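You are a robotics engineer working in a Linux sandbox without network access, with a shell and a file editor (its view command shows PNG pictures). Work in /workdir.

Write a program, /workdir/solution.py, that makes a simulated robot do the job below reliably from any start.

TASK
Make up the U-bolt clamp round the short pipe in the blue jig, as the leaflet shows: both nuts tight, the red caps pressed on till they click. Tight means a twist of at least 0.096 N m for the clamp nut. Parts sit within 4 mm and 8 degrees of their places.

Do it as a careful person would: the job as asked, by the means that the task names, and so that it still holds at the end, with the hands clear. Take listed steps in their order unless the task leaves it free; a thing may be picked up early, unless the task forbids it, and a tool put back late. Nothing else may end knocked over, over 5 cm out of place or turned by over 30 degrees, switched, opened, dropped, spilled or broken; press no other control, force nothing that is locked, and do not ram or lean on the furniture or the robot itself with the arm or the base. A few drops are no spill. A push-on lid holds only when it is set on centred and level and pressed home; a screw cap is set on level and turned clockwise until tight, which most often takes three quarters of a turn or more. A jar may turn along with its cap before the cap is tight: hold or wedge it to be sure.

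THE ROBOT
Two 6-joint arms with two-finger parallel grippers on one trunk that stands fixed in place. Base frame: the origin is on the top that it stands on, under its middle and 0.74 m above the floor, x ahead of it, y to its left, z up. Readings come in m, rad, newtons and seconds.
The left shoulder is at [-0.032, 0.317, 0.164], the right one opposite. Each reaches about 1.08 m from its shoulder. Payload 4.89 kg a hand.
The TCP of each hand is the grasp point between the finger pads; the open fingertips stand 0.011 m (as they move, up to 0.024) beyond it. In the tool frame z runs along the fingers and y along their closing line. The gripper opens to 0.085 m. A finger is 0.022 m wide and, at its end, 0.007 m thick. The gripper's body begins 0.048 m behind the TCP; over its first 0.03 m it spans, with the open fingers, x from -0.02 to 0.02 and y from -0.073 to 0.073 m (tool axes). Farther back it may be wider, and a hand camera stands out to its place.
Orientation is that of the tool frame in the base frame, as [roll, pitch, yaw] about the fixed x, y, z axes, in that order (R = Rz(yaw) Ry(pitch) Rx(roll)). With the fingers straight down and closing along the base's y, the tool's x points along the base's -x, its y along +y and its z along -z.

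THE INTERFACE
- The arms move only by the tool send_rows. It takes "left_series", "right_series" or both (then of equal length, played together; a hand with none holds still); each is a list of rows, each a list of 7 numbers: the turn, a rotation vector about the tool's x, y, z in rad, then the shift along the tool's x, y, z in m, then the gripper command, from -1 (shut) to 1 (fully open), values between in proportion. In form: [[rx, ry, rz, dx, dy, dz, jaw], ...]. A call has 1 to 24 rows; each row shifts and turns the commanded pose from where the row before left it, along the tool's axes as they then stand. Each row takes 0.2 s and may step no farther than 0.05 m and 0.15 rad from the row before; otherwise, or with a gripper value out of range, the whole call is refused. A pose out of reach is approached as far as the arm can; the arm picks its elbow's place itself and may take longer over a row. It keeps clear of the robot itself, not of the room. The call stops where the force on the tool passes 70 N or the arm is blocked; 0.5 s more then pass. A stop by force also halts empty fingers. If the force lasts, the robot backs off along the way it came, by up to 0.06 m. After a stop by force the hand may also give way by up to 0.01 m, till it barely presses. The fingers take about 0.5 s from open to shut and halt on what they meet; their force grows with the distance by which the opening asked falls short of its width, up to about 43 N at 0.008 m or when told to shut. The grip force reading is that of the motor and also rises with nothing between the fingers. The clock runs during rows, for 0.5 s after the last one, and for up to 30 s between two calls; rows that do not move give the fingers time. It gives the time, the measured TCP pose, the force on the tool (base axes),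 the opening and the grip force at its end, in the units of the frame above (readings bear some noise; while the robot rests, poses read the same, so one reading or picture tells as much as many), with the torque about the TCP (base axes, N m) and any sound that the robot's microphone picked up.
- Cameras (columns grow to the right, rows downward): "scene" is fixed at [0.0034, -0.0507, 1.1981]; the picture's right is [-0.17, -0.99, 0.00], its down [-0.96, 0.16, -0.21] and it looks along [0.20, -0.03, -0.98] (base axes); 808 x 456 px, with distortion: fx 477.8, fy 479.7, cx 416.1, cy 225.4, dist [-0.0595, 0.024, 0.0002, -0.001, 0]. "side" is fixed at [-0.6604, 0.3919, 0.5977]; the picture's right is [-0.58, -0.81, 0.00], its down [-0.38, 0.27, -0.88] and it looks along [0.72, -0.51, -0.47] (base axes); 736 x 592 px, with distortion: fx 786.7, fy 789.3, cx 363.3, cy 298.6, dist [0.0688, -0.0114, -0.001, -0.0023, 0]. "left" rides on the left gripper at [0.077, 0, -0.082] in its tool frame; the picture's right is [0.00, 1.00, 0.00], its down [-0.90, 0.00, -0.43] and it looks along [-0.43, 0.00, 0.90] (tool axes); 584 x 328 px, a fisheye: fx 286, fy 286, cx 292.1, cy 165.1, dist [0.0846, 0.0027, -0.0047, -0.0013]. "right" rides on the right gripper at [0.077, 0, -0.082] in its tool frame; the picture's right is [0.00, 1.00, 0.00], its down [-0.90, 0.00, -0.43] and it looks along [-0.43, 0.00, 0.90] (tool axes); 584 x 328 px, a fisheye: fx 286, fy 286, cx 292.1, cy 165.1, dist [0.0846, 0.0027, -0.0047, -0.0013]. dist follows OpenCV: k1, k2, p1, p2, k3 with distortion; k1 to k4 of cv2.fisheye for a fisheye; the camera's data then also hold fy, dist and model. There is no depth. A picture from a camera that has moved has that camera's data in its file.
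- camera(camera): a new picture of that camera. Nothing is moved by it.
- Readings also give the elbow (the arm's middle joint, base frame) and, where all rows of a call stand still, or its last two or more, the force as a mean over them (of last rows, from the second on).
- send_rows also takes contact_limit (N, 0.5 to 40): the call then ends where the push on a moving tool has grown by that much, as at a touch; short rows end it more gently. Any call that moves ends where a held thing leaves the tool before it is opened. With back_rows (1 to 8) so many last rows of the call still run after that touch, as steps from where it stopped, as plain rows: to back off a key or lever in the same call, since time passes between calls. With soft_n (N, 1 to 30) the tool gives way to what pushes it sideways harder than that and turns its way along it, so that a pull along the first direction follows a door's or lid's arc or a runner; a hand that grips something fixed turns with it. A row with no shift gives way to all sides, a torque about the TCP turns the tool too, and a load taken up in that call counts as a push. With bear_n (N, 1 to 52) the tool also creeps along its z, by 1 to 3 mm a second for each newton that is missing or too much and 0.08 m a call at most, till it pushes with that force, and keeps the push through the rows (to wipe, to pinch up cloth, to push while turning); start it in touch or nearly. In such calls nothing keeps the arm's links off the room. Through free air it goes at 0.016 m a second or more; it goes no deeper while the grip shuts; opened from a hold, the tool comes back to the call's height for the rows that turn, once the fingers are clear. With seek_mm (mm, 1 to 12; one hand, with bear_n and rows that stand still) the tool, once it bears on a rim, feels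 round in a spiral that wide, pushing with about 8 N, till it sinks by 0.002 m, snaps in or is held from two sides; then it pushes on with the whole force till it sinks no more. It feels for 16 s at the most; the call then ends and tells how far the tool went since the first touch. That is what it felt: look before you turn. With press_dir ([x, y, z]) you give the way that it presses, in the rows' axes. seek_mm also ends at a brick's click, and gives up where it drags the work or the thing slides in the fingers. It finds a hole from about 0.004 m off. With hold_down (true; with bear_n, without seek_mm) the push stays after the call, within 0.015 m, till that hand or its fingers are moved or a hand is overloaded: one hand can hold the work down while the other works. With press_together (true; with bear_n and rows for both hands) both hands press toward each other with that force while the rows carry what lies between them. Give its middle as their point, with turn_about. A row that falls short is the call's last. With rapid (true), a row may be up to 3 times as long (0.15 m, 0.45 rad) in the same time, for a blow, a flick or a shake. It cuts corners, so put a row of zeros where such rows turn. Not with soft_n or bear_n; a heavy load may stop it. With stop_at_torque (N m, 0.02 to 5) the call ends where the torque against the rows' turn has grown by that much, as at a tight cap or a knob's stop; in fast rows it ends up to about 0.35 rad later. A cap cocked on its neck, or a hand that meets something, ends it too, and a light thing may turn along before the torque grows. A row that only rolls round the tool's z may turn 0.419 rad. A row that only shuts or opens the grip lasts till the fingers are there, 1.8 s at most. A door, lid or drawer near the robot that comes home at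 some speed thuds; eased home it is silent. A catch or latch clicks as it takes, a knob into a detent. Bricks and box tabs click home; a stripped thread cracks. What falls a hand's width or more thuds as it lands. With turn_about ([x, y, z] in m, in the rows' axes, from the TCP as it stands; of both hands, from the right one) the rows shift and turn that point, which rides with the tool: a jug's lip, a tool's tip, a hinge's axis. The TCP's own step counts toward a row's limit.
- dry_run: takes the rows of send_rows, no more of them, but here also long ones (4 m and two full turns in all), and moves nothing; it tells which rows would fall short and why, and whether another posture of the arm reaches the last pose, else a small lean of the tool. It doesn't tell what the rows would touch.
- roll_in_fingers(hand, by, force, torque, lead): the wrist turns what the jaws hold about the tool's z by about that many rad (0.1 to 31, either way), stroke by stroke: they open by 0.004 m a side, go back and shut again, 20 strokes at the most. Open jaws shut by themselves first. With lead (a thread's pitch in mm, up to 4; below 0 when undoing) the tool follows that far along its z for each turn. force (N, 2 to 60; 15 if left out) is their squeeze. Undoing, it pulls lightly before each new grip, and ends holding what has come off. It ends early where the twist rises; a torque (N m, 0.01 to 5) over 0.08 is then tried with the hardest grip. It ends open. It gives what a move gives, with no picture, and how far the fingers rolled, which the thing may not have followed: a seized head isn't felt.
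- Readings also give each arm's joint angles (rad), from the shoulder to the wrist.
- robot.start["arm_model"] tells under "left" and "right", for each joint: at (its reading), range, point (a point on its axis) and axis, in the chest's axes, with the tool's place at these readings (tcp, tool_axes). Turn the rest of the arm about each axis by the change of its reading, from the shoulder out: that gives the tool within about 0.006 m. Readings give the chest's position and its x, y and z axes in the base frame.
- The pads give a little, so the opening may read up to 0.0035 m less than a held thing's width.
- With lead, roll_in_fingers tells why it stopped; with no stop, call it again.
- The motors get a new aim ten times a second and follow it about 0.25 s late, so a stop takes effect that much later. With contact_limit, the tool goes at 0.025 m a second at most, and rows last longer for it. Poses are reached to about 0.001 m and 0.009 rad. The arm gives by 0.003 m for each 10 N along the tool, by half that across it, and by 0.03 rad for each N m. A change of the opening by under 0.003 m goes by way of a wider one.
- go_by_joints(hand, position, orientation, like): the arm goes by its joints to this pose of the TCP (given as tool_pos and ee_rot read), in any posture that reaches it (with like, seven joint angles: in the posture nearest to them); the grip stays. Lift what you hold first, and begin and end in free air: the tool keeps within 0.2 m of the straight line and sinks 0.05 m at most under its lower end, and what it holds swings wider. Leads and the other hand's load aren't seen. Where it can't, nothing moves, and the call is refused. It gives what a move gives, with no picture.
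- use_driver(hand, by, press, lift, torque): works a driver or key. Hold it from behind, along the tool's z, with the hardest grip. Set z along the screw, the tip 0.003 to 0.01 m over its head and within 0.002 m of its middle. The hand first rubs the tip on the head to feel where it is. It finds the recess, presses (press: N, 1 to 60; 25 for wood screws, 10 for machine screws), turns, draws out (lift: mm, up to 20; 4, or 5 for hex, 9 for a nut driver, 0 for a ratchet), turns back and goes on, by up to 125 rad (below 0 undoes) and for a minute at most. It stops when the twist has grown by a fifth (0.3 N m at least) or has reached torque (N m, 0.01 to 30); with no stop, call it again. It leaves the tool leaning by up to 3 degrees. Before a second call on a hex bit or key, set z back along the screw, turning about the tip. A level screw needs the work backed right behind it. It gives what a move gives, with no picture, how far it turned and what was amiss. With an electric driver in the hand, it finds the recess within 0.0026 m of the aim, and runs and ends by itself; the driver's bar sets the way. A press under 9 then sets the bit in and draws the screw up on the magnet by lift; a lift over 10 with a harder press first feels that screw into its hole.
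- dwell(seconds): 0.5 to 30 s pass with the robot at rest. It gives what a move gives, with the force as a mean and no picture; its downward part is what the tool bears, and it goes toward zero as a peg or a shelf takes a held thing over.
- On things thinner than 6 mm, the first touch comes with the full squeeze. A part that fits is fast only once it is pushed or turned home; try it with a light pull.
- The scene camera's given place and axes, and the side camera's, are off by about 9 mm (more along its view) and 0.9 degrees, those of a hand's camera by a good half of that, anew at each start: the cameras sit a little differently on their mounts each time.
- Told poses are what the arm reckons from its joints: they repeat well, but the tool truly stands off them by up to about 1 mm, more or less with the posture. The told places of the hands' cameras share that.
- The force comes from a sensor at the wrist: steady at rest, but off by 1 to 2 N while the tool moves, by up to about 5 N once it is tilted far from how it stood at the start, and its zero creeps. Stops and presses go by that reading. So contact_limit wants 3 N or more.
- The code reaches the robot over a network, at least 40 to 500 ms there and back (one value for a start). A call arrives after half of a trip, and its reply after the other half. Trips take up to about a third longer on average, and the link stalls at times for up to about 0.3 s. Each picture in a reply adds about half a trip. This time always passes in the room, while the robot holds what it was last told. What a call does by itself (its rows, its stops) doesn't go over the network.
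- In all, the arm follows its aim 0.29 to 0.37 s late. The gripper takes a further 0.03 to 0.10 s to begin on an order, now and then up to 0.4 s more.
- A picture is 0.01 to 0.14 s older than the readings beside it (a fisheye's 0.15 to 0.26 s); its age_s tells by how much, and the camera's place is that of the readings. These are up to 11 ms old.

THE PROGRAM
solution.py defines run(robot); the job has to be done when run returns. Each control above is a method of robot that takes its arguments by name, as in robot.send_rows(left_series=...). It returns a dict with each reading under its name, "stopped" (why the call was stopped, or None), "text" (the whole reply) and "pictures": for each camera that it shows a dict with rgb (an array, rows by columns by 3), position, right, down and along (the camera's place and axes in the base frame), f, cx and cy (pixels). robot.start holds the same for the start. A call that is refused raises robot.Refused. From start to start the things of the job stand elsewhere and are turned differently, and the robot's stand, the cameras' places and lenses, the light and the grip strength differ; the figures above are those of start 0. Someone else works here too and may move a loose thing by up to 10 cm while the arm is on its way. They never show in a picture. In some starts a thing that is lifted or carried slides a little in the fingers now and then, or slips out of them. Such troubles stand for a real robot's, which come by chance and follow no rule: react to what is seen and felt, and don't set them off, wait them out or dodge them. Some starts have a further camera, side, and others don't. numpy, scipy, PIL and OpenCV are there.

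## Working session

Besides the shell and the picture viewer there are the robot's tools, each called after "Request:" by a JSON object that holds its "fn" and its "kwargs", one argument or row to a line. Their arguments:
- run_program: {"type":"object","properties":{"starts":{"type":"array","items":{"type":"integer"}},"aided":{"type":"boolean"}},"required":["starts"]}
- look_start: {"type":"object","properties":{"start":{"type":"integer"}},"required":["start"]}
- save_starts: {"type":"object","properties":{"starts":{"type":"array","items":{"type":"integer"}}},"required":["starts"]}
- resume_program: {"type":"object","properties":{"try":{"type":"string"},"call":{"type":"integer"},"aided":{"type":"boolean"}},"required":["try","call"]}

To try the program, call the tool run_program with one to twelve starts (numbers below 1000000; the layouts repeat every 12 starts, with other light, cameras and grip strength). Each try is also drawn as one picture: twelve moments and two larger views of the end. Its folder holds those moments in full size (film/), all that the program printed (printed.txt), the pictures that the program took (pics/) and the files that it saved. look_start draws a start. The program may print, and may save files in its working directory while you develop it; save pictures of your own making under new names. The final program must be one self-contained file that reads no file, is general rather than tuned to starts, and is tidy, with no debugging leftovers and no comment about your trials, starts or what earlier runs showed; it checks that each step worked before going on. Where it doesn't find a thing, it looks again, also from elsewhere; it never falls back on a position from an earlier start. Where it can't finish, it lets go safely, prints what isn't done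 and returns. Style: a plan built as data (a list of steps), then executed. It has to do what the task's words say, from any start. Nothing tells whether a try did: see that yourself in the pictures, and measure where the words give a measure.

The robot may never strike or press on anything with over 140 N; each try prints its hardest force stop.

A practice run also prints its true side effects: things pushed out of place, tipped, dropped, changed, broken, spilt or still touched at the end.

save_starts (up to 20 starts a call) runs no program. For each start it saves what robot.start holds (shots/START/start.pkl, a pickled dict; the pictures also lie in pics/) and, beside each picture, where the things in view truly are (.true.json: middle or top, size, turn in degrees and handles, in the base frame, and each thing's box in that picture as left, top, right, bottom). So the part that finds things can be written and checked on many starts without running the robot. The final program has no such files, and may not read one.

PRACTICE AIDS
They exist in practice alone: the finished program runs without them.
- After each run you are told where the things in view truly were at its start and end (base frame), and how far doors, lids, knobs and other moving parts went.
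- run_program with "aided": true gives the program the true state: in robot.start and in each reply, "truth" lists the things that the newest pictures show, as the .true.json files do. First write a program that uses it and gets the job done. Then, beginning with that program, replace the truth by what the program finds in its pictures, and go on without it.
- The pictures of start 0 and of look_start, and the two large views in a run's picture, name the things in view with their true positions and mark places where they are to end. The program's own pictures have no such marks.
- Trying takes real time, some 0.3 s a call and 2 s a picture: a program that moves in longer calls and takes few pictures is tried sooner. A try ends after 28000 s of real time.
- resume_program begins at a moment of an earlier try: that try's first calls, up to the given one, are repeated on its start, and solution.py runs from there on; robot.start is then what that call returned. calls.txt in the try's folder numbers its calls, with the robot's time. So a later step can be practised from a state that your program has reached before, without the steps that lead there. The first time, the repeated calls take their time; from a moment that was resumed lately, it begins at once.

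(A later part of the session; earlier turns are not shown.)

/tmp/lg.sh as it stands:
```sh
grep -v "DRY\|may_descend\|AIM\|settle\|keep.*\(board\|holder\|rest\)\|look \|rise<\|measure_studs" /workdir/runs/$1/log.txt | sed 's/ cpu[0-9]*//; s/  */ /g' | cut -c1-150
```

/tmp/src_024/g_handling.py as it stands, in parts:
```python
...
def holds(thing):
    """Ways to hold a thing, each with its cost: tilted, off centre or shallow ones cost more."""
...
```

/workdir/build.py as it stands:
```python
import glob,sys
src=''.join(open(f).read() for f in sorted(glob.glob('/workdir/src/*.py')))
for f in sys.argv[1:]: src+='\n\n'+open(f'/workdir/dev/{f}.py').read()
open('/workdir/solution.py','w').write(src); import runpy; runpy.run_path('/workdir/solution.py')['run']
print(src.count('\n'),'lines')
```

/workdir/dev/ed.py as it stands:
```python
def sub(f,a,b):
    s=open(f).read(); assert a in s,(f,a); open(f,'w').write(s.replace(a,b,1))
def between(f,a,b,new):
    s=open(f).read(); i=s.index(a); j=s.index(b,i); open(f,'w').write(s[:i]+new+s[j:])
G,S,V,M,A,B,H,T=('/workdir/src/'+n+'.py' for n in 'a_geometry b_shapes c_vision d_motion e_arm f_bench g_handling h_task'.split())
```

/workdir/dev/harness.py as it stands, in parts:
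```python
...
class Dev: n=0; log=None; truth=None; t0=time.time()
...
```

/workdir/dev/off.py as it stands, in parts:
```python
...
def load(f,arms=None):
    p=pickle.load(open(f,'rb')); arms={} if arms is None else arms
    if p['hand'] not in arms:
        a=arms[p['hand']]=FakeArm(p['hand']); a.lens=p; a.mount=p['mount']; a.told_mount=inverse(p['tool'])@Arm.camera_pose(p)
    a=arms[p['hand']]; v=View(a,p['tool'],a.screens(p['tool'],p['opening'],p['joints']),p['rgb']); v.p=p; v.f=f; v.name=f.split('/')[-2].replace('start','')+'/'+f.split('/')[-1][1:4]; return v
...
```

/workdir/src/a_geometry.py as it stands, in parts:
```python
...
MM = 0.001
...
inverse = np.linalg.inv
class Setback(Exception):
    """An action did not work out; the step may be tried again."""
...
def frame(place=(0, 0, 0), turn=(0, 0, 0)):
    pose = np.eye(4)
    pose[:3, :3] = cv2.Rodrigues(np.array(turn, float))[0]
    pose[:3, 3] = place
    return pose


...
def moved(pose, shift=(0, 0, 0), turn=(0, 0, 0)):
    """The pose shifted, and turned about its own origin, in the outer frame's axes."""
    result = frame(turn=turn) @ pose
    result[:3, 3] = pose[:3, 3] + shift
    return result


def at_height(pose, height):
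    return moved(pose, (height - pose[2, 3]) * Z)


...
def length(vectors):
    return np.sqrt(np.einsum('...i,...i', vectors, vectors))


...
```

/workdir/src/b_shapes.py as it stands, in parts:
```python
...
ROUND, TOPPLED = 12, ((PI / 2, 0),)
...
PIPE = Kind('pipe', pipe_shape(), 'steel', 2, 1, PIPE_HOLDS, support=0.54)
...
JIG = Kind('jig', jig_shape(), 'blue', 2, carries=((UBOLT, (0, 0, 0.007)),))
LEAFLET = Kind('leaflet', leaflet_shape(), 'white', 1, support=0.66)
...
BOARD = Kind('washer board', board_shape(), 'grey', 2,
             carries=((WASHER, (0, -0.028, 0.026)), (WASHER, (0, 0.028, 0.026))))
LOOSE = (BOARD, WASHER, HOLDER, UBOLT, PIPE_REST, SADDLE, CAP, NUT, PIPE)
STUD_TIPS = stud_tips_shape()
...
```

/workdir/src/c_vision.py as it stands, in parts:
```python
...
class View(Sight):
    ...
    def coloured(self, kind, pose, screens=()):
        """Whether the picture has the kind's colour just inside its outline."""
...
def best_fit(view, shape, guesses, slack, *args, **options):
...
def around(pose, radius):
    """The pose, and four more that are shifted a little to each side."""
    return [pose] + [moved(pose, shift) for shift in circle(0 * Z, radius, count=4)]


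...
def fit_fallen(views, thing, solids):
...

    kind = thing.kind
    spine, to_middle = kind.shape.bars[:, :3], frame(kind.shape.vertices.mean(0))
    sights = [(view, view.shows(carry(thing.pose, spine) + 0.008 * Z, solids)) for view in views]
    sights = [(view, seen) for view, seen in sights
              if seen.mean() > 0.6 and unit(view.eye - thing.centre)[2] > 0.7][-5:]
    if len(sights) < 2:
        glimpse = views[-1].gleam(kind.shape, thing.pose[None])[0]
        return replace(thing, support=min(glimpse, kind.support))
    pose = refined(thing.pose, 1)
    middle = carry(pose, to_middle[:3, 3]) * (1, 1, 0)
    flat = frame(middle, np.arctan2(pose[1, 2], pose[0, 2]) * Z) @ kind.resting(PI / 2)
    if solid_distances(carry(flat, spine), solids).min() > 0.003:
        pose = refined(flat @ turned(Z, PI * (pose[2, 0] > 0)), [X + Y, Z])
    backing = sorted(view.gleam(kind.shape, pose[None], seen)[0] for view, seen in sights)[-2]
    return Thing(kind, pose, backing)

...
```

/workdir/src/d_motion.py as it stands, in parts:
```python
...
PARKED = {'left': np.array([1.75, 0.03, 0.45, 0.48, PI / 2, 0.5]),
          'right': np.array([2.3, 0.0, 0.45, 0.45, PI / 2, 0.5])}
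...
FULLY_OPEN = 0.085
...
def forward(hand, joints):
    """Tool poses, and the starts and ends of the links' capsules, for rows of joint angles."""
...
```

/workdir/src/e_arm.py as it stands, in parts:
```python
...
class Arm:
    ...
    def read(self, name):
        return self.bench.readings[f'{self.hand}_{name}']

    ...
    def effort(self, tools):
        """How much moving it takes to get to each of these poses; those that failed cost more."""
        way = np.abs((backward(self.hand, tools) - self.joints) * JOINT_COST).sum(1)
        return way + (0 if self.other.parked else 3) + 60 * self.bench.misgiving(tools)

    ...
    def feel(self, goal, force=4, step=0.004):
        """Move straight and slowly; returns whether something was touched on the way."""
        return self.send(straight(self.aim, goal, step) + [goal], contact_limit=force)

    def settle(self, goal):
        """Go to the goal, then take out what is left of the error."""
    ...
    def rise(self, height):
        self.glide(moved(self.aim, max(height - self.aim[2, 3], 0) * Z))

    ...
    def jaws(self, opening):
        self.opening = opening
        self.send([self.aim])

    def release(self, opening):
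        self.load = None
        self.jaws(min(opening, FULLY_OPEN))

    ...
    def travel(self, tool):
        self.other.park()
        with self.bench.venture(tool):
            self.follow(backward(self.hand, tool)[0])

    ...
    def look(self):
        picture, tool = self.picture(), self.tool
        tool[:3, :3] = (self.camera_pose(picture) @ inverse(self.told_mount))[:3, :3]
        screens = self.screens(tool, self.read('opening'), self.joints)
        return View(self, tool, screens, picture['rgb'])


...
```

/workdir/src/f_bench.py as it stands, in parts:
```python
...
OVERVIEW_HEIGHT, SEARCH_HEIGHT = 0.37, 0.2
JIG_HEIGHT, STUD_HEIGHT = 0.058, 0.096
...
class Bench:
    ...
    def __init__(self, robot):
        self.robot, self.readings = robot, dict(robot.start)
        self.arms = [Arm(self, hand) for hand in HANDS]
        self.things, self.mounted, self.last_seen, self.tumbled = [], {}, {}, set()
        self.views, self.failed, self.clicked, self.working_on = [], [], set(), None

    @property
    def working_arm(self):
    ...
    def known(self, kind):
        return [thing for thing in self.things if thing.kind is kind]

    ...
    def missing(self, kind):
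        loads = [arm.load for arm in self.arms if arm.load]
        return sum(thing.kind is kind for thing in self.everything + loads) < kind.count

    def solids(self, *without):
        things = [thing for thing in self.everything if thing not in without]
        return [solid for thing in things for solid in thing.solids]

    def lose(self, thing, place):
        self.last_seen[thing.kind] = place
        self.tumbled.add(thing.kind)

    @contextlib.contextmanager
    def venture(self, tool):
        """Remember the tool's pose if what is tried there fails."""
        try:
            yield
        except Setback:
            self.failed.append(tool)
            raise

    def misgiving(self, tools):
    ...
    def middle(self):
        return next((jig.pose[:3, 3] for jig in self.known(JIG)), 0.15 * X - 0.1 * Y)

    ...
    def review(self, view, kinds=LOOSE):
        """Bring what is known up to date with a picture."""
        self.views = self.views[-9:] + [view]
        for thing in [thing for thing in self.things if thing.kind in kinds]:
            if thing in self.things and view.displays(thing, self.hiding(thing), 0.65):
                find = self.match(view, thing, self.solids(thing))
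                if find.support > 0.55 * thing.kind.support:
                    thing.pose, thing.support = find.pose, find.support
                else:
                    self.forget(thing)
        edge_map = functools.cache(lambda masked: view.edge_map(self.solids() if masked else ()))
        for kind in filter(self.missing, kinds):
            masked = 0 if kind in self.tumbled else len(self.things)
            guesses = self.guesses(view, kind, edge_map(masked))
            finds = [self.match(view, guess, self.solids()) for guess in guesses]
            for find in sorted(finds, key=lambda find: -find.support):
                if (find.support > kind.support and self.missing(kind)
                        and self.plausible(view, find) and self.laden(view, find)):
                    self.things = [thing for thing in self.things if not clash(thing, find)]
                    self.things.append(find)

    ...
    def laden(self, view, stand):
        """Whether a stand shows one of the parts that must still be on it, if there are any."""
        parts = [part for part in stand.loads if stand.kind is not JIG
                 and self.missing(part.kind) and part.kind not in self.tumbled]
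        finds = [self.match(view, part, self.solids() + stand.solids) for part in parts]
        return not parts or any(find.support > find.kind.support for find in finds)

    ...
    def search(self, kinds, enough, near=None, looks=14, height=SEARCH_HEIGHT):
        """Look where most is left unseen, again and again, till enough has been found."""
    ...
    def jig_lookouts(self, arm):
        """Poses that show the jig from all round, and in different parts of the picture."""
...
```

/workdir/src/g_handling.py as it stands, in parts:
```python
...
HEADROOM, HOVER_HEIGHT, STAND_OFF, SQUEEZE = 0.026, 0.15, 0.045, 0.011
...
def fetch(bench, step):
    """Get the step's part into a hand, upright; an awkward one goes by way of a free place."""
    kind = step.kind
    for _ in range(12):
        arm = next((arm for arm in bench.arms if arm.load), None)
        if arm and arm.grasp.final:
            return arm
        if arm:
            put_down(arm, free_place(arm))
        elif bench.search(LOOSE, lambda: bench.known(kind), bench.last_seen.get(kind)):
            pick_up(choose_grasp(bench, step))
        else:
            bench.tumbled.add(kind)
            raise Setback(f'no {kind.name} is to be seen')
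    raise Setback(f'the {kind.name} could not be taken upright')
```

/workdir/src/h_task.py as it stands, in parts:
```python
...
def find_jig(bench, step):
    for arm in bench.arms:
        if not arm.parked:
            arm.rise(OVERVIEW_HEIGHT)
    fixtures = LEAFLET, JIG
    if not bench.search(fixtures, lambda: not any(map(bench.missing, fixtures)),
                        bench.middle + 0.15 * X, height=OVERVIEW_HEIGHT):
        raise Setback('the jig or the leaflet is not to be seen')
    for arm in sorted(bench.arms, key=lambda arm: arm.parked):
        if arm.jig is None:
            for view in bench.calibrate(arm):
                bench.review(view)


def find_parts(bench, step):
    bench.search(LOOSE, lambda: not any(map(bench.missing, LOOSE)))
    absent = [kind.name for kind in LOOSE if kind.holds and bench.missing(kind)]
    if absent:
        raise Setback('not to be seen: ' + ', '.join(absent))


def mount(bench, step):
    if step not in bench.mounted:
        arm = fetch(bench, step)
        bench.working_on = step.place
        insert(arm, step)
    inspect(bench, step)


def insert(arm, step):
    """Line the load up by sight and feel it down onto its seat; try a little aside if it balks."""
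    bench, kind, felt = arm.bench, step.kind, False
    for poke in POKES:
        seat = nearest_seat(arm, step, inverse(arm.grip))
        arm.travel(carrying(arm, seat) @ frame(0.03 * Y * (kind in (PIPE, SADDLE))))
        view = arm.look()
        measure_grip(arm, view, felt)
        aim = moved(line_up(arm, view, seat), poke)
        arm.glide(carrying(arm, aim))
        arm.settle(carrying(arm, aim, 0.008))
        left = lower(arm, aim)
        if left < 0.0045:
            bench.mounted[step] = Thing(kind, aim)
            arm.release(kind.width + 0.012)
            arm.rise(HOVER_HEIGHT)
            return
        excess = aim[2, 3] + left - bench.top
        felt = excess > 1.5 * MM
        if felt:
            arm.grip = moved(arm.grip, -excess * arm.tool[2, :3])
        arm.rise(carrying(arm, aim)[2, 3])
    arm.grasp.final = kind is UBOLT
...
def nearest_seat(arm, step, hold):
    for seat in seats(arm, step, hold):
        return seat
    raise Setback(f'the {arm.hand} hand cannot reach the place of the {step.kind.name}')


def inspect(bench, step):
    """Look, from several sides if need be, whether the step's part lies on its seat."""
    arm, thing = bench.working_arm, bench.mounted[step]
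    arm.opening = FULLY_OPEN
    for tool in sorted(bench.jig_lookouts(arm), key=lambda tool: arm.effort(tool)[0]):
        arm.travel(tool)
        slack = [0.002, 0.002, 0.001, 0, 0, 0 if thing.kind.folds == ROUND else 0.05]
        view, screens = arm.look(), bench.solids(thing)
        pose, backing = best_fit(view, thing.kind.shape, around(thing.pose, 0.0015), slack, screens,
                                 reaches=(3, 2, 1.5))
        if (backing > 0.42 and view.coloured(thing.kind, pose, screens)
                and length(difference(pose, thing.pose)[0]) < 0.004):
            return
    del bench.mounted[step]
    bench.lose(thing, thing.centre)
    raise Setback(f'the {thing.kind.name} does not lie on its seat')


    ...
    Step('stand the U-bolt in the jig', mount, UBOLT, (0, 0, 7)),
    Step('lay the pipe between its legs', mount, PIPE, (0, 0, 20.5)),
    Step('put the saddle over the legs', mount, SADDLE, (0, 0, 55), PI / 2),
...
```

View /tmp/m.png

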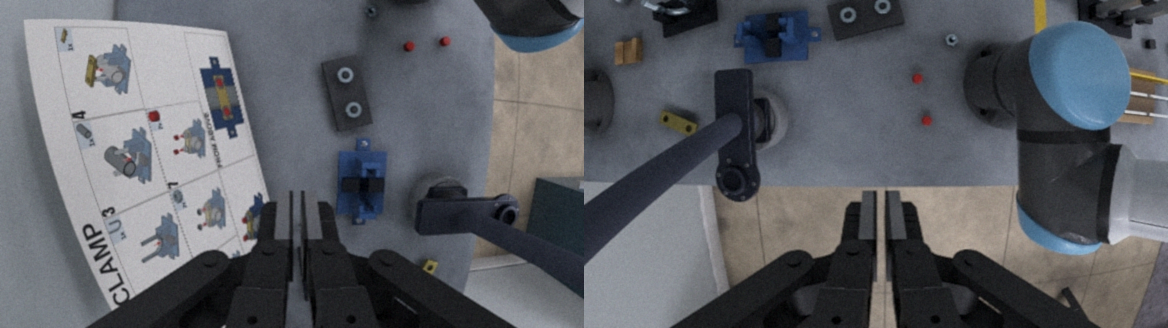

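```bash
cd /workdir && cat > /tmp/e6.py <<'EOF'
exec(open('/workdir/dev/ed.py').read())
sub(B,'''        self.views, self.failed, self.clicked, self.working_on = [], [], set(), None
''','''        self.views, self.failed, self.clicked, self.working_on = [], [], set(), None
        self.needed = {kind: kind.support for kind in FIXTURES + LOOSE}
''')
sub(B,'''    @contextlib.contextmanager
''','''    def relent(self, kinds):
        """These were sought in vain: from now on, take fainter and tumbled ones too."""
        for kind in kinds:
            self.needed[kind] = max(0.92 * self.needed[kind], 0.75 * kind.support)
            self.tumbled.add(kind)
        return Setback('not to be seen: ' + ', '.join(kind.name for kind in kinds))

    @contextlib.contextmanager
''')
sub(B,"if (find.support > kind.support and self.missing(kind)","if (find.support > self.needed[kind] and self.missing(kind)")
sub(B,"any(find.support > find.kind.support for find in finds)","any(find.support > self.needed[find.kind] for find in finds)")
sub(S,"LOOSE = (BOARD,","FIXTURES = (LEAFLET, JIG)\nLOOSE = (BOARD,")
sub(V,"return replace(thing, support=min(glimpse, kind.support))","return replace(thing, support=min(glimpse, 0.7 * kind.support))")
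sub(H,'''            bench.tumbled.add(kind)
            raise Setback(f'no {kind.name} is to be seen')
''','''            raise bench.relent([kind])
''')
between(T,"    fixtures = LEAFLET, JIG","    for arm in sorted(bench.arms, key=lambda arm: arm.parked):",'''    if all(arm.jig is None for arm in bench.arms):
        bench.things = bench.known(LEAFLET)
    if not bench.search(FIXTURES, lambda: not any(map(bench.missing, FIXTURES)),
                        bench.middle + 0.15 * X, height=OVERVIEW_HEIGHT):
        raise bench.relent(list(filter(bench.missing, FIXTURES)))
''')
sub(T,"        raise Setback('not to be seen: ' + ', '.join(absent))","        raise bench.relent(absent)")
sub(T,"absent = [kind.name for kind in LOOSE","absent = [kind for kind in LOOSE")
sub(T,'''        insert(arm, step)
    inspect(bench, step)
''','''        insert(arm, step)
    return inspect(bench, step)


def lay_pipe(bench, step):
    """Mount the pipe, and slide it along its bed till it is seen to lie in the middle."""
    hold = PIPE.holds[0].tool()
    for _ in range(4):
        seen = mount(bench, step)
        arm = bench.working_arm
        seat = nearest_seat(arm, step, hold)
        off = (inverse(seat) @ seen)[0, 3]
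        if abs(off) < 1.4 * MM:
            return
        tool = seat @ frame(min(off, 0) * X) @ hold
        arm.opening = PIPE.width + 0.012
        arm.travel(at_height(tool, HOVER_HEIGHT))
        arm.settle(at_height(tool, STUD_HEIGHT + 0.03))
        if arm.feel(tool):
            raise Setback('the fingers do not go down beside the pipe')
        arm.jaws(PIPE.width - 0.004)
        arm.settle(moved(arm.tool, -off * seat[:3, 0]))
        arm.release(PIPE.width + 0.012)
        arm.rise(HOVER_HEIGHT)
    raise Setback('the pipe does not stay in the middle')
''')
between(T,"def inspect(bench, step):","    del bench.mounted[step]",'''def inspect(bench, step):
    """Look, from several sides if need be, whether the part lies on its seat; returns its pose."""
    arm, thing, kind = bench.working_arm, bench.mounted[step], step.kind
    slack = [0.002, 0.002, 0.001 * (kind is not PIPE), 0, 0, 0.05 * (kind.folds != ROUND)]
    starts, weights = around(thing.pose, 0.0015), X + Y + Z
    if kind is PIPE:
        starts, weights = [thing.pose @ frame(x * MM * X) for x in range(-12, 13, 3)], Y
    arm.opening = FULLY_OPEN
    for tool in sorted(bench.jig_lookouts(arm), key=lambda tool: arm.effort(tool)[0]):
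        arm.travel(tool)
        view, screens = arm.look(), bench.solids(thing)
        pose, backing = best_fit(view, kind.shape, starts, slack, screens, reaches=(3, 2, 1.5))
        off = (inverse(thing.pose) @ pose)[:3, 3] * weights
        if backing > 0.42 and view.coloured(kind, pose, screens) and length(off) < 0.004:
            return pose
''')
sub(T,"raise Setback(f'the {thing.kind.name} does not lie on its seat')","raise Setback(f'the {kind.name} does not lie on its seat')")
EOF
python /tmp/e6.py && python dev/lint.py && sed -i "s/^DROPPED=.*/DROPPED='cap nut washer'/" dev/drops.py && cat >> dev/drops.py <<'EOF'
_lu=line_up
def line_up(arm,view,seat):
    a=_lu(arm,view,seat)
    return a@frame(Dev.rng.choice([-4,2.5])*MM*X) if arm.load.kind is PIPE else a
EOF
python build.py harness drops
```

```text
undefined ['refusal', 'setback']
unused ['lay_pipe', '_']
undefined global top self
long []
2060 lines
```

Request:
{"fn": "run_program", "kwargs": {
  "starts": [68,69,70,71,72,73],
  "aided": true
}}

```text
start 68: the program ran to its end; ended at 1266 s after 618 calls; force stops 0; side effects: none; picture: runs/051_start68/film.png
truly, at the start (base frame, m): u-bolt middle [0.157, 0.113, 0.051], turned -63.0 degrees; short pipe middle [0.245, 0.042, 0.021], turned -111.0 degrees; saddle middle [0.06, 0.255, 0.008], turned 143.0 degrees; clamp washer middle [0.25, -0.281, 0.027], turned -76.0 degrees; clamp washer middle [0.264, -0.336, 0.027], turned -76.0 degrees; clamp nut middle [0.088, -0.069, 0.005], turned -13.0 degrees; red thread cap middle [0.154, -0.219, 0.008], turned 162.0 degrees; clamp nut middle [0.052, -0.273, 0.005], turned 147.0 degrees; red thread cap middle [0.282, -0.094, 0.008], turned 164.0 degrees; leaflet middle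 [0.446, -0.094, 0.133], turned -81.0 degrees; rack post middle [0.261, -0.664, 0.128], turned -90.0 degrees; rack post middle [0.261, -0.736, 0.128], turned -90.0 degrees; washer board middle [0.257, -0.309, 0.015], turned -76.0 degrees; post holder middle [0.265, -0.7, 0.015], turned -90.0 degrees
truly, at the end (base frame, m): u-bolt middle [0.19, -0.079, 0.051], turned -90.0 degrees; short pipe middle [0.195, -0.08, 0.042], turned -90.0 degrees; saddle middle [0.19, -0.079, 0.063], turned 91.0 degrees; clamp washer middle [0.257, -0.304, 0.016], turned 94.0 degrees; clamp washer middle [0.19, -0.051, 0.073], turned -62.0 degrees; clamp nut middle [0.088, -0.069, 0.005], turned -13.0 degrees; red thread cap middle [0.154, -0.219, 0.008], turned 162.0 degrees; clamp nut middle [0.052, -0.273, 0.005], turned 147.0 degrees; red thread cap middle [0.282, -0.094, 0.008], turned 164.0 degrees
put on the left washer: the washer slipped out of the fingers
put on the right washer: not to be seen: washer
put on the right washer: not to be seen: washer
put on the right washer: not to be seen: washer
put on the right washer: not to be seen: washer
put on the right washer: not to be seen: washer
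put on the right washer: not to be seen: washer
put on the right washer: not to be seen: washer
put on the right washer: not to be seen: washer
put on the right washer: not to be seen: washer
put on the right washer: not to be seen: washer
Not done: put on the right washer; put on the left nut; put on the right nut; run both nuts down; tighten both nuts; put on the left cap; put on the right cap; press the left cap till it clicks; press the right cap till it clicks; set the clamp upright

start 69: the program ran to its end; ended at 1157 s after 748 calls; force stops 0; side effects: none; picture: runs/051_start69/film.png
truly, at the start (base frame, m): u-bolt middle [0.201, 0.088, 0.051], turned -61.0 degrees; short pipe middle [0.316, 0.292, 0.021], turned 110.0 degrees; saddle middle [0.319, 0.187, 0.008], turned 80.0 degrees; clamp washer middle [0.216, -0.274, 0.027], turned -90.0 degrees; clamp washer middle [0.216, -0.33, 0.027], turned -90.0 degrees; clamp nut middle [0.004, -0.281, 0.005], turned -58.0 degrees; red thread cap middle [0.234, -0.211, 0.008], turned 43.0 degrees; clamp nut middle [0.129, -0.259, 0.005], turned 89.0 degrees; red thread cap middle [0.241, -0.176, 0.008], turned 2.0 degrees; rack post middle [0.261, -0.664, 0.128], turned -90.0 degrees; leaflet middle [0.472, -0.113, 0.133], turned -89.0 degrees; rack post middle [0.261, -0.736, 0.128], turned -90.0 degrees; washer board middle [0.216, -0.302, 0.015], turned -90.0 degrees; post holder middle [0.265, -0.7, 0.015], turned -90.0 degrees
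truly, at the end (base frame, m): u-bolt middle [0.191, -0.08, 0.051], turned -90.0 degrees; short pipe middle [0.196, -0.08, 0.042], turned 90.0 degrees; saddle middle [0.19, -0.08, 0.063], turned 90.0 degrees; clamp washer middle [0.191, -0.109, 0.072], turned 119.0 degrees; clamp washer middle [0.191, -0.053, 0.074], turned -91.0 degrees; clamp nut middle [0.191, -0.053, 0.091], turned -150.0 degrees; red thread cap middle [0.243, -0.219, 0.008], turned 37.0 degrees; clamp nut middle [0.187, -0.109, 0.096], turned 144.0 degrees; red thread cap middle [0.314, -0.221, 0.008], turned -3.0 degrees
put on the left washer: the washer slipped out of the fingers
put on the right washer: stopped in row 4 (left hand): the held thing left the tool; the commanded pose is now the measured one
put on the right washer: the washer slipped out of the fingers
put on the right washer: the washer slipped out of the fingers
put on the left nut: the nut slipped out of the fingers
put on the right nut: the nut slipped out of the fingers
put on the right nut: the fingers met something over the nut
put on the right nut: the nut does not lie on its seat
put on the right nut: not to be seen: nut
put on the right nut: not to be seen: nut
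put on the right nut: not to be seen: nut
put on the right nut: not to be seen: nut
put on the right nut: not to be seen: nut
put on the right nut: not to be seen: nut
put on the right nut: not to be seen: nut
Not done: put on the right nut; run both nuts down; tighten both nuts; put on the left cap; put on the right cap; press the left cap till it clicks; press the right cap till it clicks; set the clamp upright

start 70: the program ran to its end; ended at 1054 s after 608 calls; force stops 0; side effects: none; picture: runs/051_start70/film.png
truly, at the start (base frame, m): u-bolt middle [0.26, 0.15, 0.051], turned -72.0 degrees; short pipe middle [0.371, 0.317, 0.021], turned -90.0 degrees; saddle middle [0.054, 0.109, 0.008], turned 76.0 degrees; clamp washer middle [0.231, -0.222, 0.027], turned -114.0 degrees; clamp washer middle [0.209, -0.274, 0.027], turned -114.0 degrees; clamp nut middle [0.259, -0.117, 0.005], turned -169.0 degrees; red thread cap middle [0.023, -0.109, 0.008], turned -51.0 degrees; clamp nut middle [0.1, -0.11, 0.005], turned -72.0 degrees; red thread cap middle [0.11, -0.026, 0.008], turned 109.0 degrees; leaflet middle [0.458, -0.069, 0.133], turned -87.0 degrees; washer board middle [0.22, -0.248, 0.015], turned -114.0 degrees; rack post middle [0.261, -0.614, 0.128], turned -90.0 degrees; black holder middle [0.26, 0.151, 0.026], turned -72.0 degrees
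truly, at the end (base frame, m): u-bolt middle [0.19, -0.03, 0.051], turned -90.0 degrees; short pipe middle [0.193, -0.03, 0.042], turned -90.0 degrees; saddle middle [0.189, -0.031, 0.063], turned 90.0 degrees; clamp washer middle [0.189, -0.059, 0.072], turned -43.0 degrees; clamp washer middle [0.189, -0.002, 0.074], turned 92.0 degrees; clamp nut middle [0.189, -0.003, 0.091], turned 151.0 degrees; red thread cap middle [0.023, -0.109, 0.008], turned -51.0 degrees; clamp nut middle [0.188, -0.2, 0.01], turned -172.0 degrees; red thread cap middle [0.11, -0.026, 0.008], turned 109.0 degrees
put on the left washer: the washer slipped out of the fingers
put on the right washer: the washer slipped out of the fingers
put on the left nut: the nut slipped out of the fingers
put on the right nut: the nut is not where it was seen
put on the right nut: not to be seen: nut
put on the right nut: the fingers did not close squarely on the nut
put on the right nut: the fingers did not close squarely on the nut
put on the right nut: not to be seen: nut
put on the right nut: the nut is not where it was seen
put on the right nut: the nut lies too near the robot for this grasp
put on the right nut: the fingers did not close squarely on the nut
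put on the right nut: the nut is not where it was seen
put on the right nut: the fingers met something over the nut
Not done: put on the right nut; run both nuts down; tighten both nuts; put on the left cap; put on the right cap; press the left cap till it clicks; press the right cap till it clicks; set the clamp upright

start 71: the program ran to its end; ended at 1280 s after 595 calls; force stops 0; side effects: none; picture: runs/051_start71/film.png
truly, at the start (base frame, m): u-bolt middle [0.171, 0.108, 0.051], turned -120.0 degrees; short pipe middle [0.04, 0.274, 0.021], turned -8.0 degrees; saddle middle [0.329, 0.287, 0.008], turned 5.0 degrees; clamp washer middle [0.087, -0.245, 0.027], turned -51.0 degrees; clamp washer middle [0.122, -0.288, 0.027], turned -51.0 degrees; clamp nut middle [0.078, -0.129, 0.005], turned 16.0 degrees; red thread cap middle [0.082, -0.089, 0.008], turned -25.0 degrees; clamp nut middle [0.277, -0.163, 0.005], turned -121.0 degrees; red thread cap middle [0.235, -0.405, 0.008], turned 140.0 degrees; leaflet middle [0.428, -0.063, 0.133], turned -95.0 degrees
truly, at the end (base frame, m): u-bolt middle [0.19, -0.08, 0.051], turned -90.0 degrees; short pipe middle [0.194, -0.08, 0.042], turned -90.0 degrees; saddle middle [0.191, -0.08, 0.064], turned -90.0 degrees; clamp washer middle [0.19, -0.108, 0.073], turned -87.0 degrees; clamp washer middle [0.191, -0.052, 0.073], turned 79.0 degrees; clamp nut middle [0.19, -0.107, 0.08], turned 149.0 degrees; red thread cap middle [0.139, -0.1, 0.008], turned 4.0 degrees; clamp nut middle [0.19, -0.051, 0.08], turned 30.0 degrees; red thread cap middle [0.191, -0.052, 0.096], turned 96.0 degrees
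lay the pipe between its legs: the pipe slipped out of the fingers
put on the left washer: the washer slipped out of the fingers
put on the left nut: the nut slipped out of the fingers
put on the left nut: the nut is not where it was seen
put on the right nut: the nut slipped out of the fingers
put on the left cap: the cap slipped out of the fingers
put on the right cap: there is no free place for the cap
put on the right cap: there is no free place for the cap
put on the right cap: there is no free place for the cap
put on the right cap: there is no free place for the cap
put on the right cap: there is no free place for the cap
put on the right cap: there is no free place for the cap
put on the right cap: there is no free place for the cap
put on the right cap: there is no free place for the cap
put on the right cap: there is no free place for the cap
put on the right cap: there is no free place for the cap
Not done: put on the right cap; press the left cap till it clicks; press the right cap till it clicks; set the clamp upright

start 72: the program ran to its end; ended at 1438 s after 631 calls; force stops 0; side effects: none; picture: runs/051_start72/film.png
truly, at the start (base frame, m): u-bolt middle [0.207, 0.146, 0.051], turned -82.0 degrees; short pipe middle [0.296, 0.295, 0.021], turned 52.0 degrees; saddle middle [0.001, 0.165, 0.008], turned 68.0 degrees; clamp washer middle [0.164, -0.155, 0.027], turned -75.0 degrees; clamp washer middle [0.178, -0.209, 0.027], turned -75.0 degrees; clamp nut middle [0.131, -0.323, 0.005], turned 49.0 degrees; red thread cap middle [0.065, -0.266, 0.008], turned 102.0 degrees; clamp nut middle [0.238, 0.049, 0.005], turned -153.0 degrees; red thread cap middle [-0.004, -0.282, 0.008], turned 28.0 degrees; leaflet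 middle [0.413, -0.057, 0.133], turned -76.0 degrees; rack post middle [0.211, -0.614, 0.128], turned -90.0 degrees; rack post middle [0.211, -0.686, 0.128], turned -90.0 degrees; washer board middle [0.171, -0.182, 0.015], turned -75.0 degrees; black holder middle [0.208, 0.146, 0.026], turned -82.0 degrees; post holder middle [0.215, -0.65, 0.015], turned -90.0 degrees
truly, at the end (base frame, m): u-bolt middle [0.14, -0.029, 0.051], turned -90.0 degrees; short pipe middle [0.142, -0.03, 0.042], turned -91.0 degrees; saddle middle [0.141, -0.029, 0.063], turned -90.0 degrees; clamp washer middle [0.14, -0.057, 0.074], turned 163.0 degrees; clamp washer middle [0.141, -0.001, 0.072], turned -8.0 degrees; clamp nut middle [0.141, -0.001, 0.079], turned -30.0 degrees; red thread cap middle [0.125, -0.207, 0.008], turned 89.0 degrees; clamp nut middle [0.14, -0.057, 0.081], turned -90.0 degrees; red thread cap middle [0.141, -0.001, 0.095], turned -108.0 degrees
put on the left washer: the washer slipped out of the fingers
put on the right washer: the washer slipped out of the fingers
put on the left nut: the nut slipped out of the fingers
put on the right nut: the nut slipped out of the fingers
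put on the left cap: the cap slipped out of the fingers
put on the right cap: the cap is not where it was seen
put on the right cap: there is no free place for the cap
put on the right cap: there is no free place for the cap
put on the right cap: there is no free place for the cap
put on the right cap: there is no free place for the cap
put on the right cap: there is no free place for the cap
put on the right cap: there is no free place for the cap
put on the right cap: there is no free place for the cap
put on the right cap: there is no free place for the cap
put on the right cap: there is no free place for the cap
Not done: put on the right cap; press the left cap till it clicks; press the right cap till it clicks; set the clamp upright

start 73: the program ran to its end; ended at 1495 s after 805 calls; force stops 0; side effects: none; picture: runs/051_start73/film.png
truly, at the start (base frame, m): u-bolt middle [0.136, 0.124, 0.051], turned -59.0 degrees; short pipe middle [0.292, 0.063, 0.021], turned 50.0 degrees; saddle middle [0.283, 0.229, 0.008], turned 131.0 degrees; clamp washer middle [0.246, -0.287, 0.027], turned -99.0 degrees; clamp washer middle [0.237, -0.342, 0.027], turned -99.0 degrees; clamp nut middle [0.261, -0.067, 0.005], turned 19.0 degrees; red thread cap middle [0.107, -0.029, 0.008], turned -89.0 degrees; clamp nut middle [0.046, -0.244, 0.005], turned 156.0 degrees; red thread cap middle [0.148, -0.006, 0.008], turned -65.0 degrees; leaflet middle [0.463, -0.014, 0.133], turned -87.0 degrees; washer board middle [0.241, -0.314, 0.015], turned -99.0 degrees
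truly, at the end (base frame, m): u-bolt middle [0.19, -0.079, 0.051], turned -90.0 degrees; short pipe middle [0.196, -0.08, 0.042], turned 91.0 degrees; saddle middle [0.19, -0.079, 0.063], turned 90.0 degrees; clamp washer middle [0.19, -0.107, 0.074], turned 60.0 degrees; clamp washer middle [0.191, -0.051, 0.072], turned -94.0 degrees; clamp nut middle [0.191, -0.051, 0.08], turned 30.0 degrees; red thread cap middle [0.191, -0.051, 0.094], turned 75.0 degrees; clamp nut middle [0.191, -0.107, 0.081], turned 149.0 degrees; red thread cap middle [0.191, -0.107, 0.095], turned -46.0 degrees
put on the left washer: the washer slipped out of the fingers
put on the right washer: the fingers did not close squarely on the washer
put on the right washer: the washer slipped out of the fingers
put on the right washer: the washer slipped out of the fingers
put on the right washer: the washer slipped out of the fingers
put on the right washer: the washer slipped out of the fingers
put on the left nut: the nut slipped out of the fingers
put on the left nut: the nut is not where it was seen
put on the left nut: the nut is not where it was seen
put on the right nut: the nut slipped out of the fingers
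put on the left cap: the cap slipped out of the fingers
put on the right cap: the fingers met something over the cap
put on the right cap: the cap is not where it was seen
put on the right cap: the cap slipped out of the fingers
The clamp is made up: both nuts are tight and both caps have clicked.
```

```bash
cd /workdir && sed -i "s/Step('lay the pipe between its legs', mount,/Step('lay the pipe between its legs', lay_pipe,/" src/h_task.py; for r in 71 72; do sh /tmp/lg.sh 051_start$r | sed '/no free place/q' | grep "GRASP\|keep.*cap\|close_on" | tail -4; grep -c "DRY.*free_place" runs/051_start$r/log.txt; done; echo; sh /tmp/lg.sh 051_start69 | sed -n '/STEP put on the right nut/,/does not lie/p' | sed -n '/DROP/,$p' | grep -v "keep.*cap\|follow<\|scan.*cap" | cut -c1-130 | tail -42
```

```text
GRASP cap right (0, 0, 6.4) relay roomy [ 121. -104. 25.] [ 0.68 0.18 -0.71]
 keep v555 cap [140.2 -98.8] 0.63 err 2.5
 keep v558 cap [ 138. -100.] 0.72 err 0.0
#566 jaws<close_on<pick_up r 1141.1 [ 121. -104.5 25.5] F [-0.9, -1.4, 0.7] op 0.0156 28.6 
0
GRASP cap left (0, 0, 6.4) relay roomy [ 106. -210. 25.] [ 0.68 0.18 -0.71]
 keep v593 cap [ 125.3 -205.1] 0.51 err 1.6
 keep v596 cap [ 123.4 -206.1] 0.87 err 0.6
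#604 jaws<close_on<pick_up l 1320.9 [ 106.4 -211. 26.2] F [0.4, -0.5, -0.8] op 0.0155 39.9 
0

DROP nut [-12. -73. 150.]
SETBACK the nut slipped out of the fingers
#360 jaws<release<back_off l 562.2 [ 184.6 -129.5 149.5] F [0.6, 0.1, -0.5] op 0.0089 0.0 {'hardest press of base, trunk or arm so
#362 glide<withdraw<back_off l 563.4 [ 184.6 -129.4 149.5] F [0.3, 0.0, -0.4] op 0.0089 0.0 {'hardest press of base, trunk or arm 
 scan v365 nut [ 231.4 -204. ] 0.40 err 0.4
 scan v373 nut [ 228. -202.6] 0.63 err 3.3
GRASP nut left 0 plain roomy [ 228. -203. 26.] [ 0. 0. -1.]
 keep v378 nut [ 227.8 -201.8] 0.45 err 3.9
#380 feel<come_down<pick_up l 589.8 [ 227.4 -202.2 71.8] F [0.7, 0.0, 0.0] op 0.0355 0.1 {'hardest press of base, trunk or arm so 
 keep v381 nut [ 228. -201.5] 0.43 err 3.9
#383 feel<come_down<pick_up l 591.5 [ 227.4 -202.3 71.8] F [0.7, -0.6, -0.2] op 0.0355 0.1 {'hardest press of base, trunk or arm s
#388 feel<come_down<pick_up l 598.5 [ 227.7 -201.8 37.7] F [0.4, 0.4, 0.5] op 0.0355 0.4 TOUCH {'hardest press of base, trunk or a
SETBACK the fingers met something over the nut
#389 jaws<release<back_off l 599.4 [ 227.7 -201.8 37.8] F [0.3, 0.1, 0.6] op 0.0355 0.9 {'hardest press of base, trunk or arm so f
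#391 glide<withdraw<back_off l 602.8 [ 228.4 -201.4 150.6] F [0.6, 0.0, -1.1] op 0.0355 0.1 {'hardest press of base, trunk or arm 
GRASP nut left 0 plain roomy [ 228. -201. 26.] [-0. -0. -1.]
 keep v397 nut [ 228.2 -203.3] 0.32 err 2.9
#399 feel<come_down<pick_up l 618.3 [ 228.3 -202.8 71.6] F [0.5, 0.7, 0.4] op 0.0355 0.0 {'hardest press of base, trunk or arm so 
 keep v400 nut [ 232.6 -204.5] 0.34 err 1.7
#402 feel<come_down<pick_up l 620.2 [ 232.3 -204. 71.5] F [0.5, 0.3, -0.5] op 0.0355 0.0 {'hardest press of base, trunk or arm so 
#406 feel<come_down<pick_up l 626.5 [ 232.7 -205.1 26.8] F [0.7, 0.3, -1.0] op 0.0355 0.0 {'hardest press of base, trunk or arm so
#407 jaws<close_on<pick_up l 628.0 [ 232.7 -205.1 26.7] F [0.7, 0.0, -0.7] op 0.0192 19.6 {'hardest press of base, trunk or arm so
#408 glide<pick_up<pick_up l 629.7 [ 232.7 -205.1 46.8] F [0.4, -0.4, -0.6] op 0.0192 19.6 {'hardest press of base, trunk or arm s
 FIT measure_grip v412 nut 0.28 d [-2.1 -0.5 -0. ] [0. 0. 0.] true-fit [-0.7 0.9 -7.5] tilt 41
 GRIP nut est [-0. 0. 0.8] true-est [-2.7 0.3 -7.5] tilt 41 yaw -36 toolx [ 1. -0.]
#413 glide<insert<mount l 635.4 [ 189.7 -107.9 149.1] F [0.4, -0.5, -0.6] op 0.0192 19.9 {'hardest press of base, trunk or arm so 
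#418 feel<lower<lower l 643.8 [ 189.3 -108.5 109.3] F [0.4, 0.2, 0.8] op 0.0192 19.3 TOUCH {'hardest press of base, trunk or arm s
 LOWER nut left -2.4
#419 jaws<release<insert l 645.3 [ 189.3 -108.5 109.2] F [1.1, 0.8, 0.1] op 0.0312 0.0 {'hardest press of base, trunk or arm so fa
 FIT inspect v423 nut 0.32 d [1.6 1.2 0.5] [ 0. 0. -12.3] true-fit [-4. -2.4 5.4] tilt 40
 TRUE u-bolt[1, 0, 51]t1 pipe[6, 0, 42]t9 saddle[0, 0, 63]t2 washer[1, -29, 72]t178 washer[1, 27, 74]t2 nut[1, 27, 91]t1 nut[-3, -
 FIT inspect v427 nut 0.30 d [ 1.8 -0.8 5. ] [ 0. 0. -1.4] true-fit [-4.2 -0.3 0.9] tilt 40
 TRUE u-bolt[1, 0, 51]t1 pipe[6, 0, 42]t9 saddle[0, 0, 63]t2 washer[1, -29, 72]t178 washer[1, 27, 74]t2 nut[1, 27, 91]t1 nut[-3, -
 FIT inspect v431 nut 0.36 d [-4.4 1.8 -7.8] [ 0. 0. -1.2] true-fit [ 2. -2.9 13.7] tilt 40
 TRUE u-bolt[1, 0, 51]t1 pipe[6, 0, 42]t9 saddle[0, 0, 63]t2 washer[1, -29, 72]t178 washer[1, 27, 74]t2 nut[1, 27, 91]t1 nut[-3, -
 FIT inspect v435 nut 0.40 d [-2.7 -0.9 5.5] [0. 0. 2.3] true-fit [ 0.3 -0.3 0.4] tilt 40
 TRUE u-bolt[1, 0, 51]t1 pipe[6, 0, 42]t9 saddle[0, 0, 63]t2 washer[1, -29, 72]t178 washer[1, 27, 74]t2 nut[1, 27, 91]t1 nut[-3, -
 FIT inspect v437 nut 0.33 d [-3.4 9.1 9.8] [0. 0. 7.4] true-fit [ 1. -10.2 -3.9] tilt 40
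 TRUE u-bolt[1, 0, 51]t1 pipe[6, 0, 42]t9 saddle[0, 0, 63]t2 washer[1, -29, 72]t178 washer[1, 27, 74]t2 nut[1, 27, 91]t1 nut[-3, -
SETBACK the nut does not lie on its seat
```

```bash
cd /workdir && for f in runs/03[3-9]*/log.txt runs/04*/log.txt runs/05*/log.txt; do grep -H -m1 "hardest press\|leant" $f | sed 's/ cpu[0-9]*//; s/  */ /g' | cut -c1-260; done; grep -m1 -B8 -A3 "hardest press\|leant" runs/051_start69/log.txt | sed 's/ cpu[0-9]*//; s/  */ /g' | cut -c1-230
```

```text
runs/045_start56/log.txt:#10 feel<pick_up<pick_up l 1023.6 [ 266.4 -165.4 74.1] F [-1.0, 1.4, -1.3] op 0.0332 0.0 {'the left forearm leant on something, up to 25 N': ''}
runs/051_start69/log.txt:#131 follow<park<may_descend l 241.3 [-122.8 157.2 694.8] F [0.3, 0.0, 0.4] op 0.0852 0.0 {'the left upper arm leant on something, up to 55 N': '', 'hardest press of base, trunk or arm so far': '50 N'}
#125 jaws<release<insert l 228.5 [225.6 -79.3 54.3] F [0.1, -0.1, 0.1] op 0.0547 0.1 
#126 glide<rise<insert l 230.2 [225.7 -79.5 150.1] F [0.7, 0.0, -0.6] op 0.0547 0.1 
#127 follow<travel<inspect l 231.5 [ 214.6 -140.5 139.7] F [0.5, 0.3, -0.3] op 0.0852 0.0 
#128 look inspect<mount<carry_out
 FIT inspect v128 pipe 0.62 d [-11.6 0.7 0. ] [0. 0. 0.2] true-fit [ 0.5 -1.3 0.5] tilt 8
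 TRUE u-bolt[0, 0, 51]t1 pipe[6, 0, 42]t8
STEP put the saddle over the legs #128
#130 follow<park<may_descend l 238.0 [-27.8 136.1 690.4] F [0.3, 0.0, 0.0] op 0.0852 0.1 
#131 follow<park<may_descend l 241.3 [-122.8 157.2 694.8] F [0.3, 0.0, 0.4] op 0.0852 0.0 {'the left upper arm leant on something, up to 55 N': '', 'hardest press of base, trunk or arm so far': '50 N'}
#132 jaws<may_descend<choose_grasp r 243.2 [-223.1 -306.6 698.3] F [0.1, -0.3, -1.1] op 0.0437 0.0 {'hardest press of base, trunk or arm so far': '50 N'}
GRASP saddle right 0 plain roomy [319. 187. 33.] [-0. 0. -1.]
#135 follow<travel<come_down r 249.4 [194.9 148.6 468.6] F [-0.1, -0.4, -0.4] op 0.0437 0.1 {'hardest press of base, trunk or arm so far': '50 N'}
```

```bash
cd /workdir && grep -h "follow<park.* l " runs/050_start6[0-5]/log.txt | sed 's/ cpu[0-9]*//; s/  */ /g; s/F \[.*//' | awk '{print $5,$6,$7,$8}' | head -30 | tr '\n' ';'; cat > dev/probe.py <<'EOF'
def run(robot):
    print([robot.start[k] for k in ('left_joint angles','right_joint angles','left_tool_pos','left_ee_rot','left_elbow')])
EOF
python build.py probe; python - <<'EOF'
exec(open('/workdir/dev/off.py').read())
print(forward('left',PARKED['left'])[0][0])
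p=pickle.load(open('/workdir/runs/051_start69/v128_inspect.pkl','rb')); print(p['joints'])
EOF
```

```text
[-70. 160.3 714.3] ;[-124.2 155.1 694.4] ;[-22.8 183.6 716.4] ;[-124.1 155.2 694.4] ;[-90. 150.2 704.4] ;[-122.6 153.6 696.2] ;[-59.5 134. 706.8] ;[-124.1 156.2 694.4] ;[-42.9 172.4 720.5] ;[-122.9 156.4 693.2] ;[-63.5 157.7 714.6] ;[-122.6 153.3 695.6] ;[-48.2 166.6 709.5] ;[-124.2 155.2 694.3] ;[-43.5 171.6 719.9] ;[-124.7 156.9 691.9] ;[-79. 197.1 726.3] ;[-123.3 155.6 695.2] ;[-71.4 138.8 721.2] ;[-124.2 154.9 694.4] ;[-88.9 232.7 705.9] ;[-125.5 153.5 693.5] ;[-27.7 184.5 713.8] ;[-123.7 155.1 694.4] ;[-52.3 158.6 708.9] ;[-124.8 154.3 694.3] ;[ 16. 181. 670.8];[-85.2 236.6 714.2] ;[-122. 157. 694.] ;[-93.3 154.7 705.2] ;1964 lines
[[-0.315  0.949 -0.    -0.124]
 [ 0.949  0.315  0.     0.155]
 [ 0.    -0.    -1.     0.695]
 [ 0.     0.     0.     1.   ]]
[1.07  0.293 1.78  2.072 1.573 1.073]
```

Request:
{"fn": "resume_program", "kwargs": {
  "try": "051_start69",
  "call": 130
}}

```text
start 69: the program ran to its end; ended at 238 s after 0 calls; force stops 0; side effects: none; picture: runs/052_start69/film.png
truly, at the start (base frame, m): u-bolt middle [0.201, 0.088, 0.051], turned -61.0 degrees; short pipe middle [0.316, 0.292, 0.021], turned 110.0 degrees; saddle middle [0.319, 0.187, 0.008], turned 80.0 degrees; clamp washer middle [0.216, -0.274, 0.027], turned -90.0 degrees; clamp washer middle [0.216, -0.33, 0.027], turned -90.0 degrees; clamp nut middle [0.004, -0.281, 0.005], turned -58.0 degrees; red thread cap middle [0.234, -0.211, 0.008], turned 43.0 degrees; clamp nut middle [0.129, -0.259, 0.005], turned 89.0 degrees; red thread cap middle [0.241, -0.176, 0.008], turned 2.0 degrees; rack post middle [0.261, -0.664, 0.128],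 turned -90.0 degrees; leaflet middle [0.472, -0.113, 0.133], turned -89.0 degrees; rack post middle [0.261, -0.736, 0.128], turned -90.0 degrees; washer board middle [0.216, -0.302, 0.015], turned -90.0 degrees; post holder middle [0.265, -0.7, 0.015], turned -90.0 degrees
truly, at the end (base frame, m): u-bolt middle [0.19, -0.08, 0.051], turned -90.0 degrees; short pipe middle [0.196, -0.08, 0.042], turned 90.0 degrees; saddle middle [0.319, 0.187, 0.008], turned 80.0 degrees; clamp washer middle [0.216, -0.274, 0.027], turned -90.0 degrees; clamp washer middle [0.216, -0.33, 0.027], turned -90.0 degrees; clamp nut middle [0.004, -0.281, 0.005], turned -58.0 degrees; red thread cap middle [0.234, -0.211, 0.008], turned 43.0 degrees; clamp nut middle [0.129, -0.259, 0.005], turned 89.0 degrees; red thread cap middle [0.241, -0.176, 0.008], turned 2.0 degrees
[[1.389, -0.086, 0.0, 0.597, 0.543, 1.557, 1.145], [2.311, 0.007, 0.0, 0.45, 0.452, 1.576, 0.513], [-0.0277, 0.136, 0.6904], [-3.108, 0.0, 2.897], [0.047, 0.4542, 0.5881]]
```

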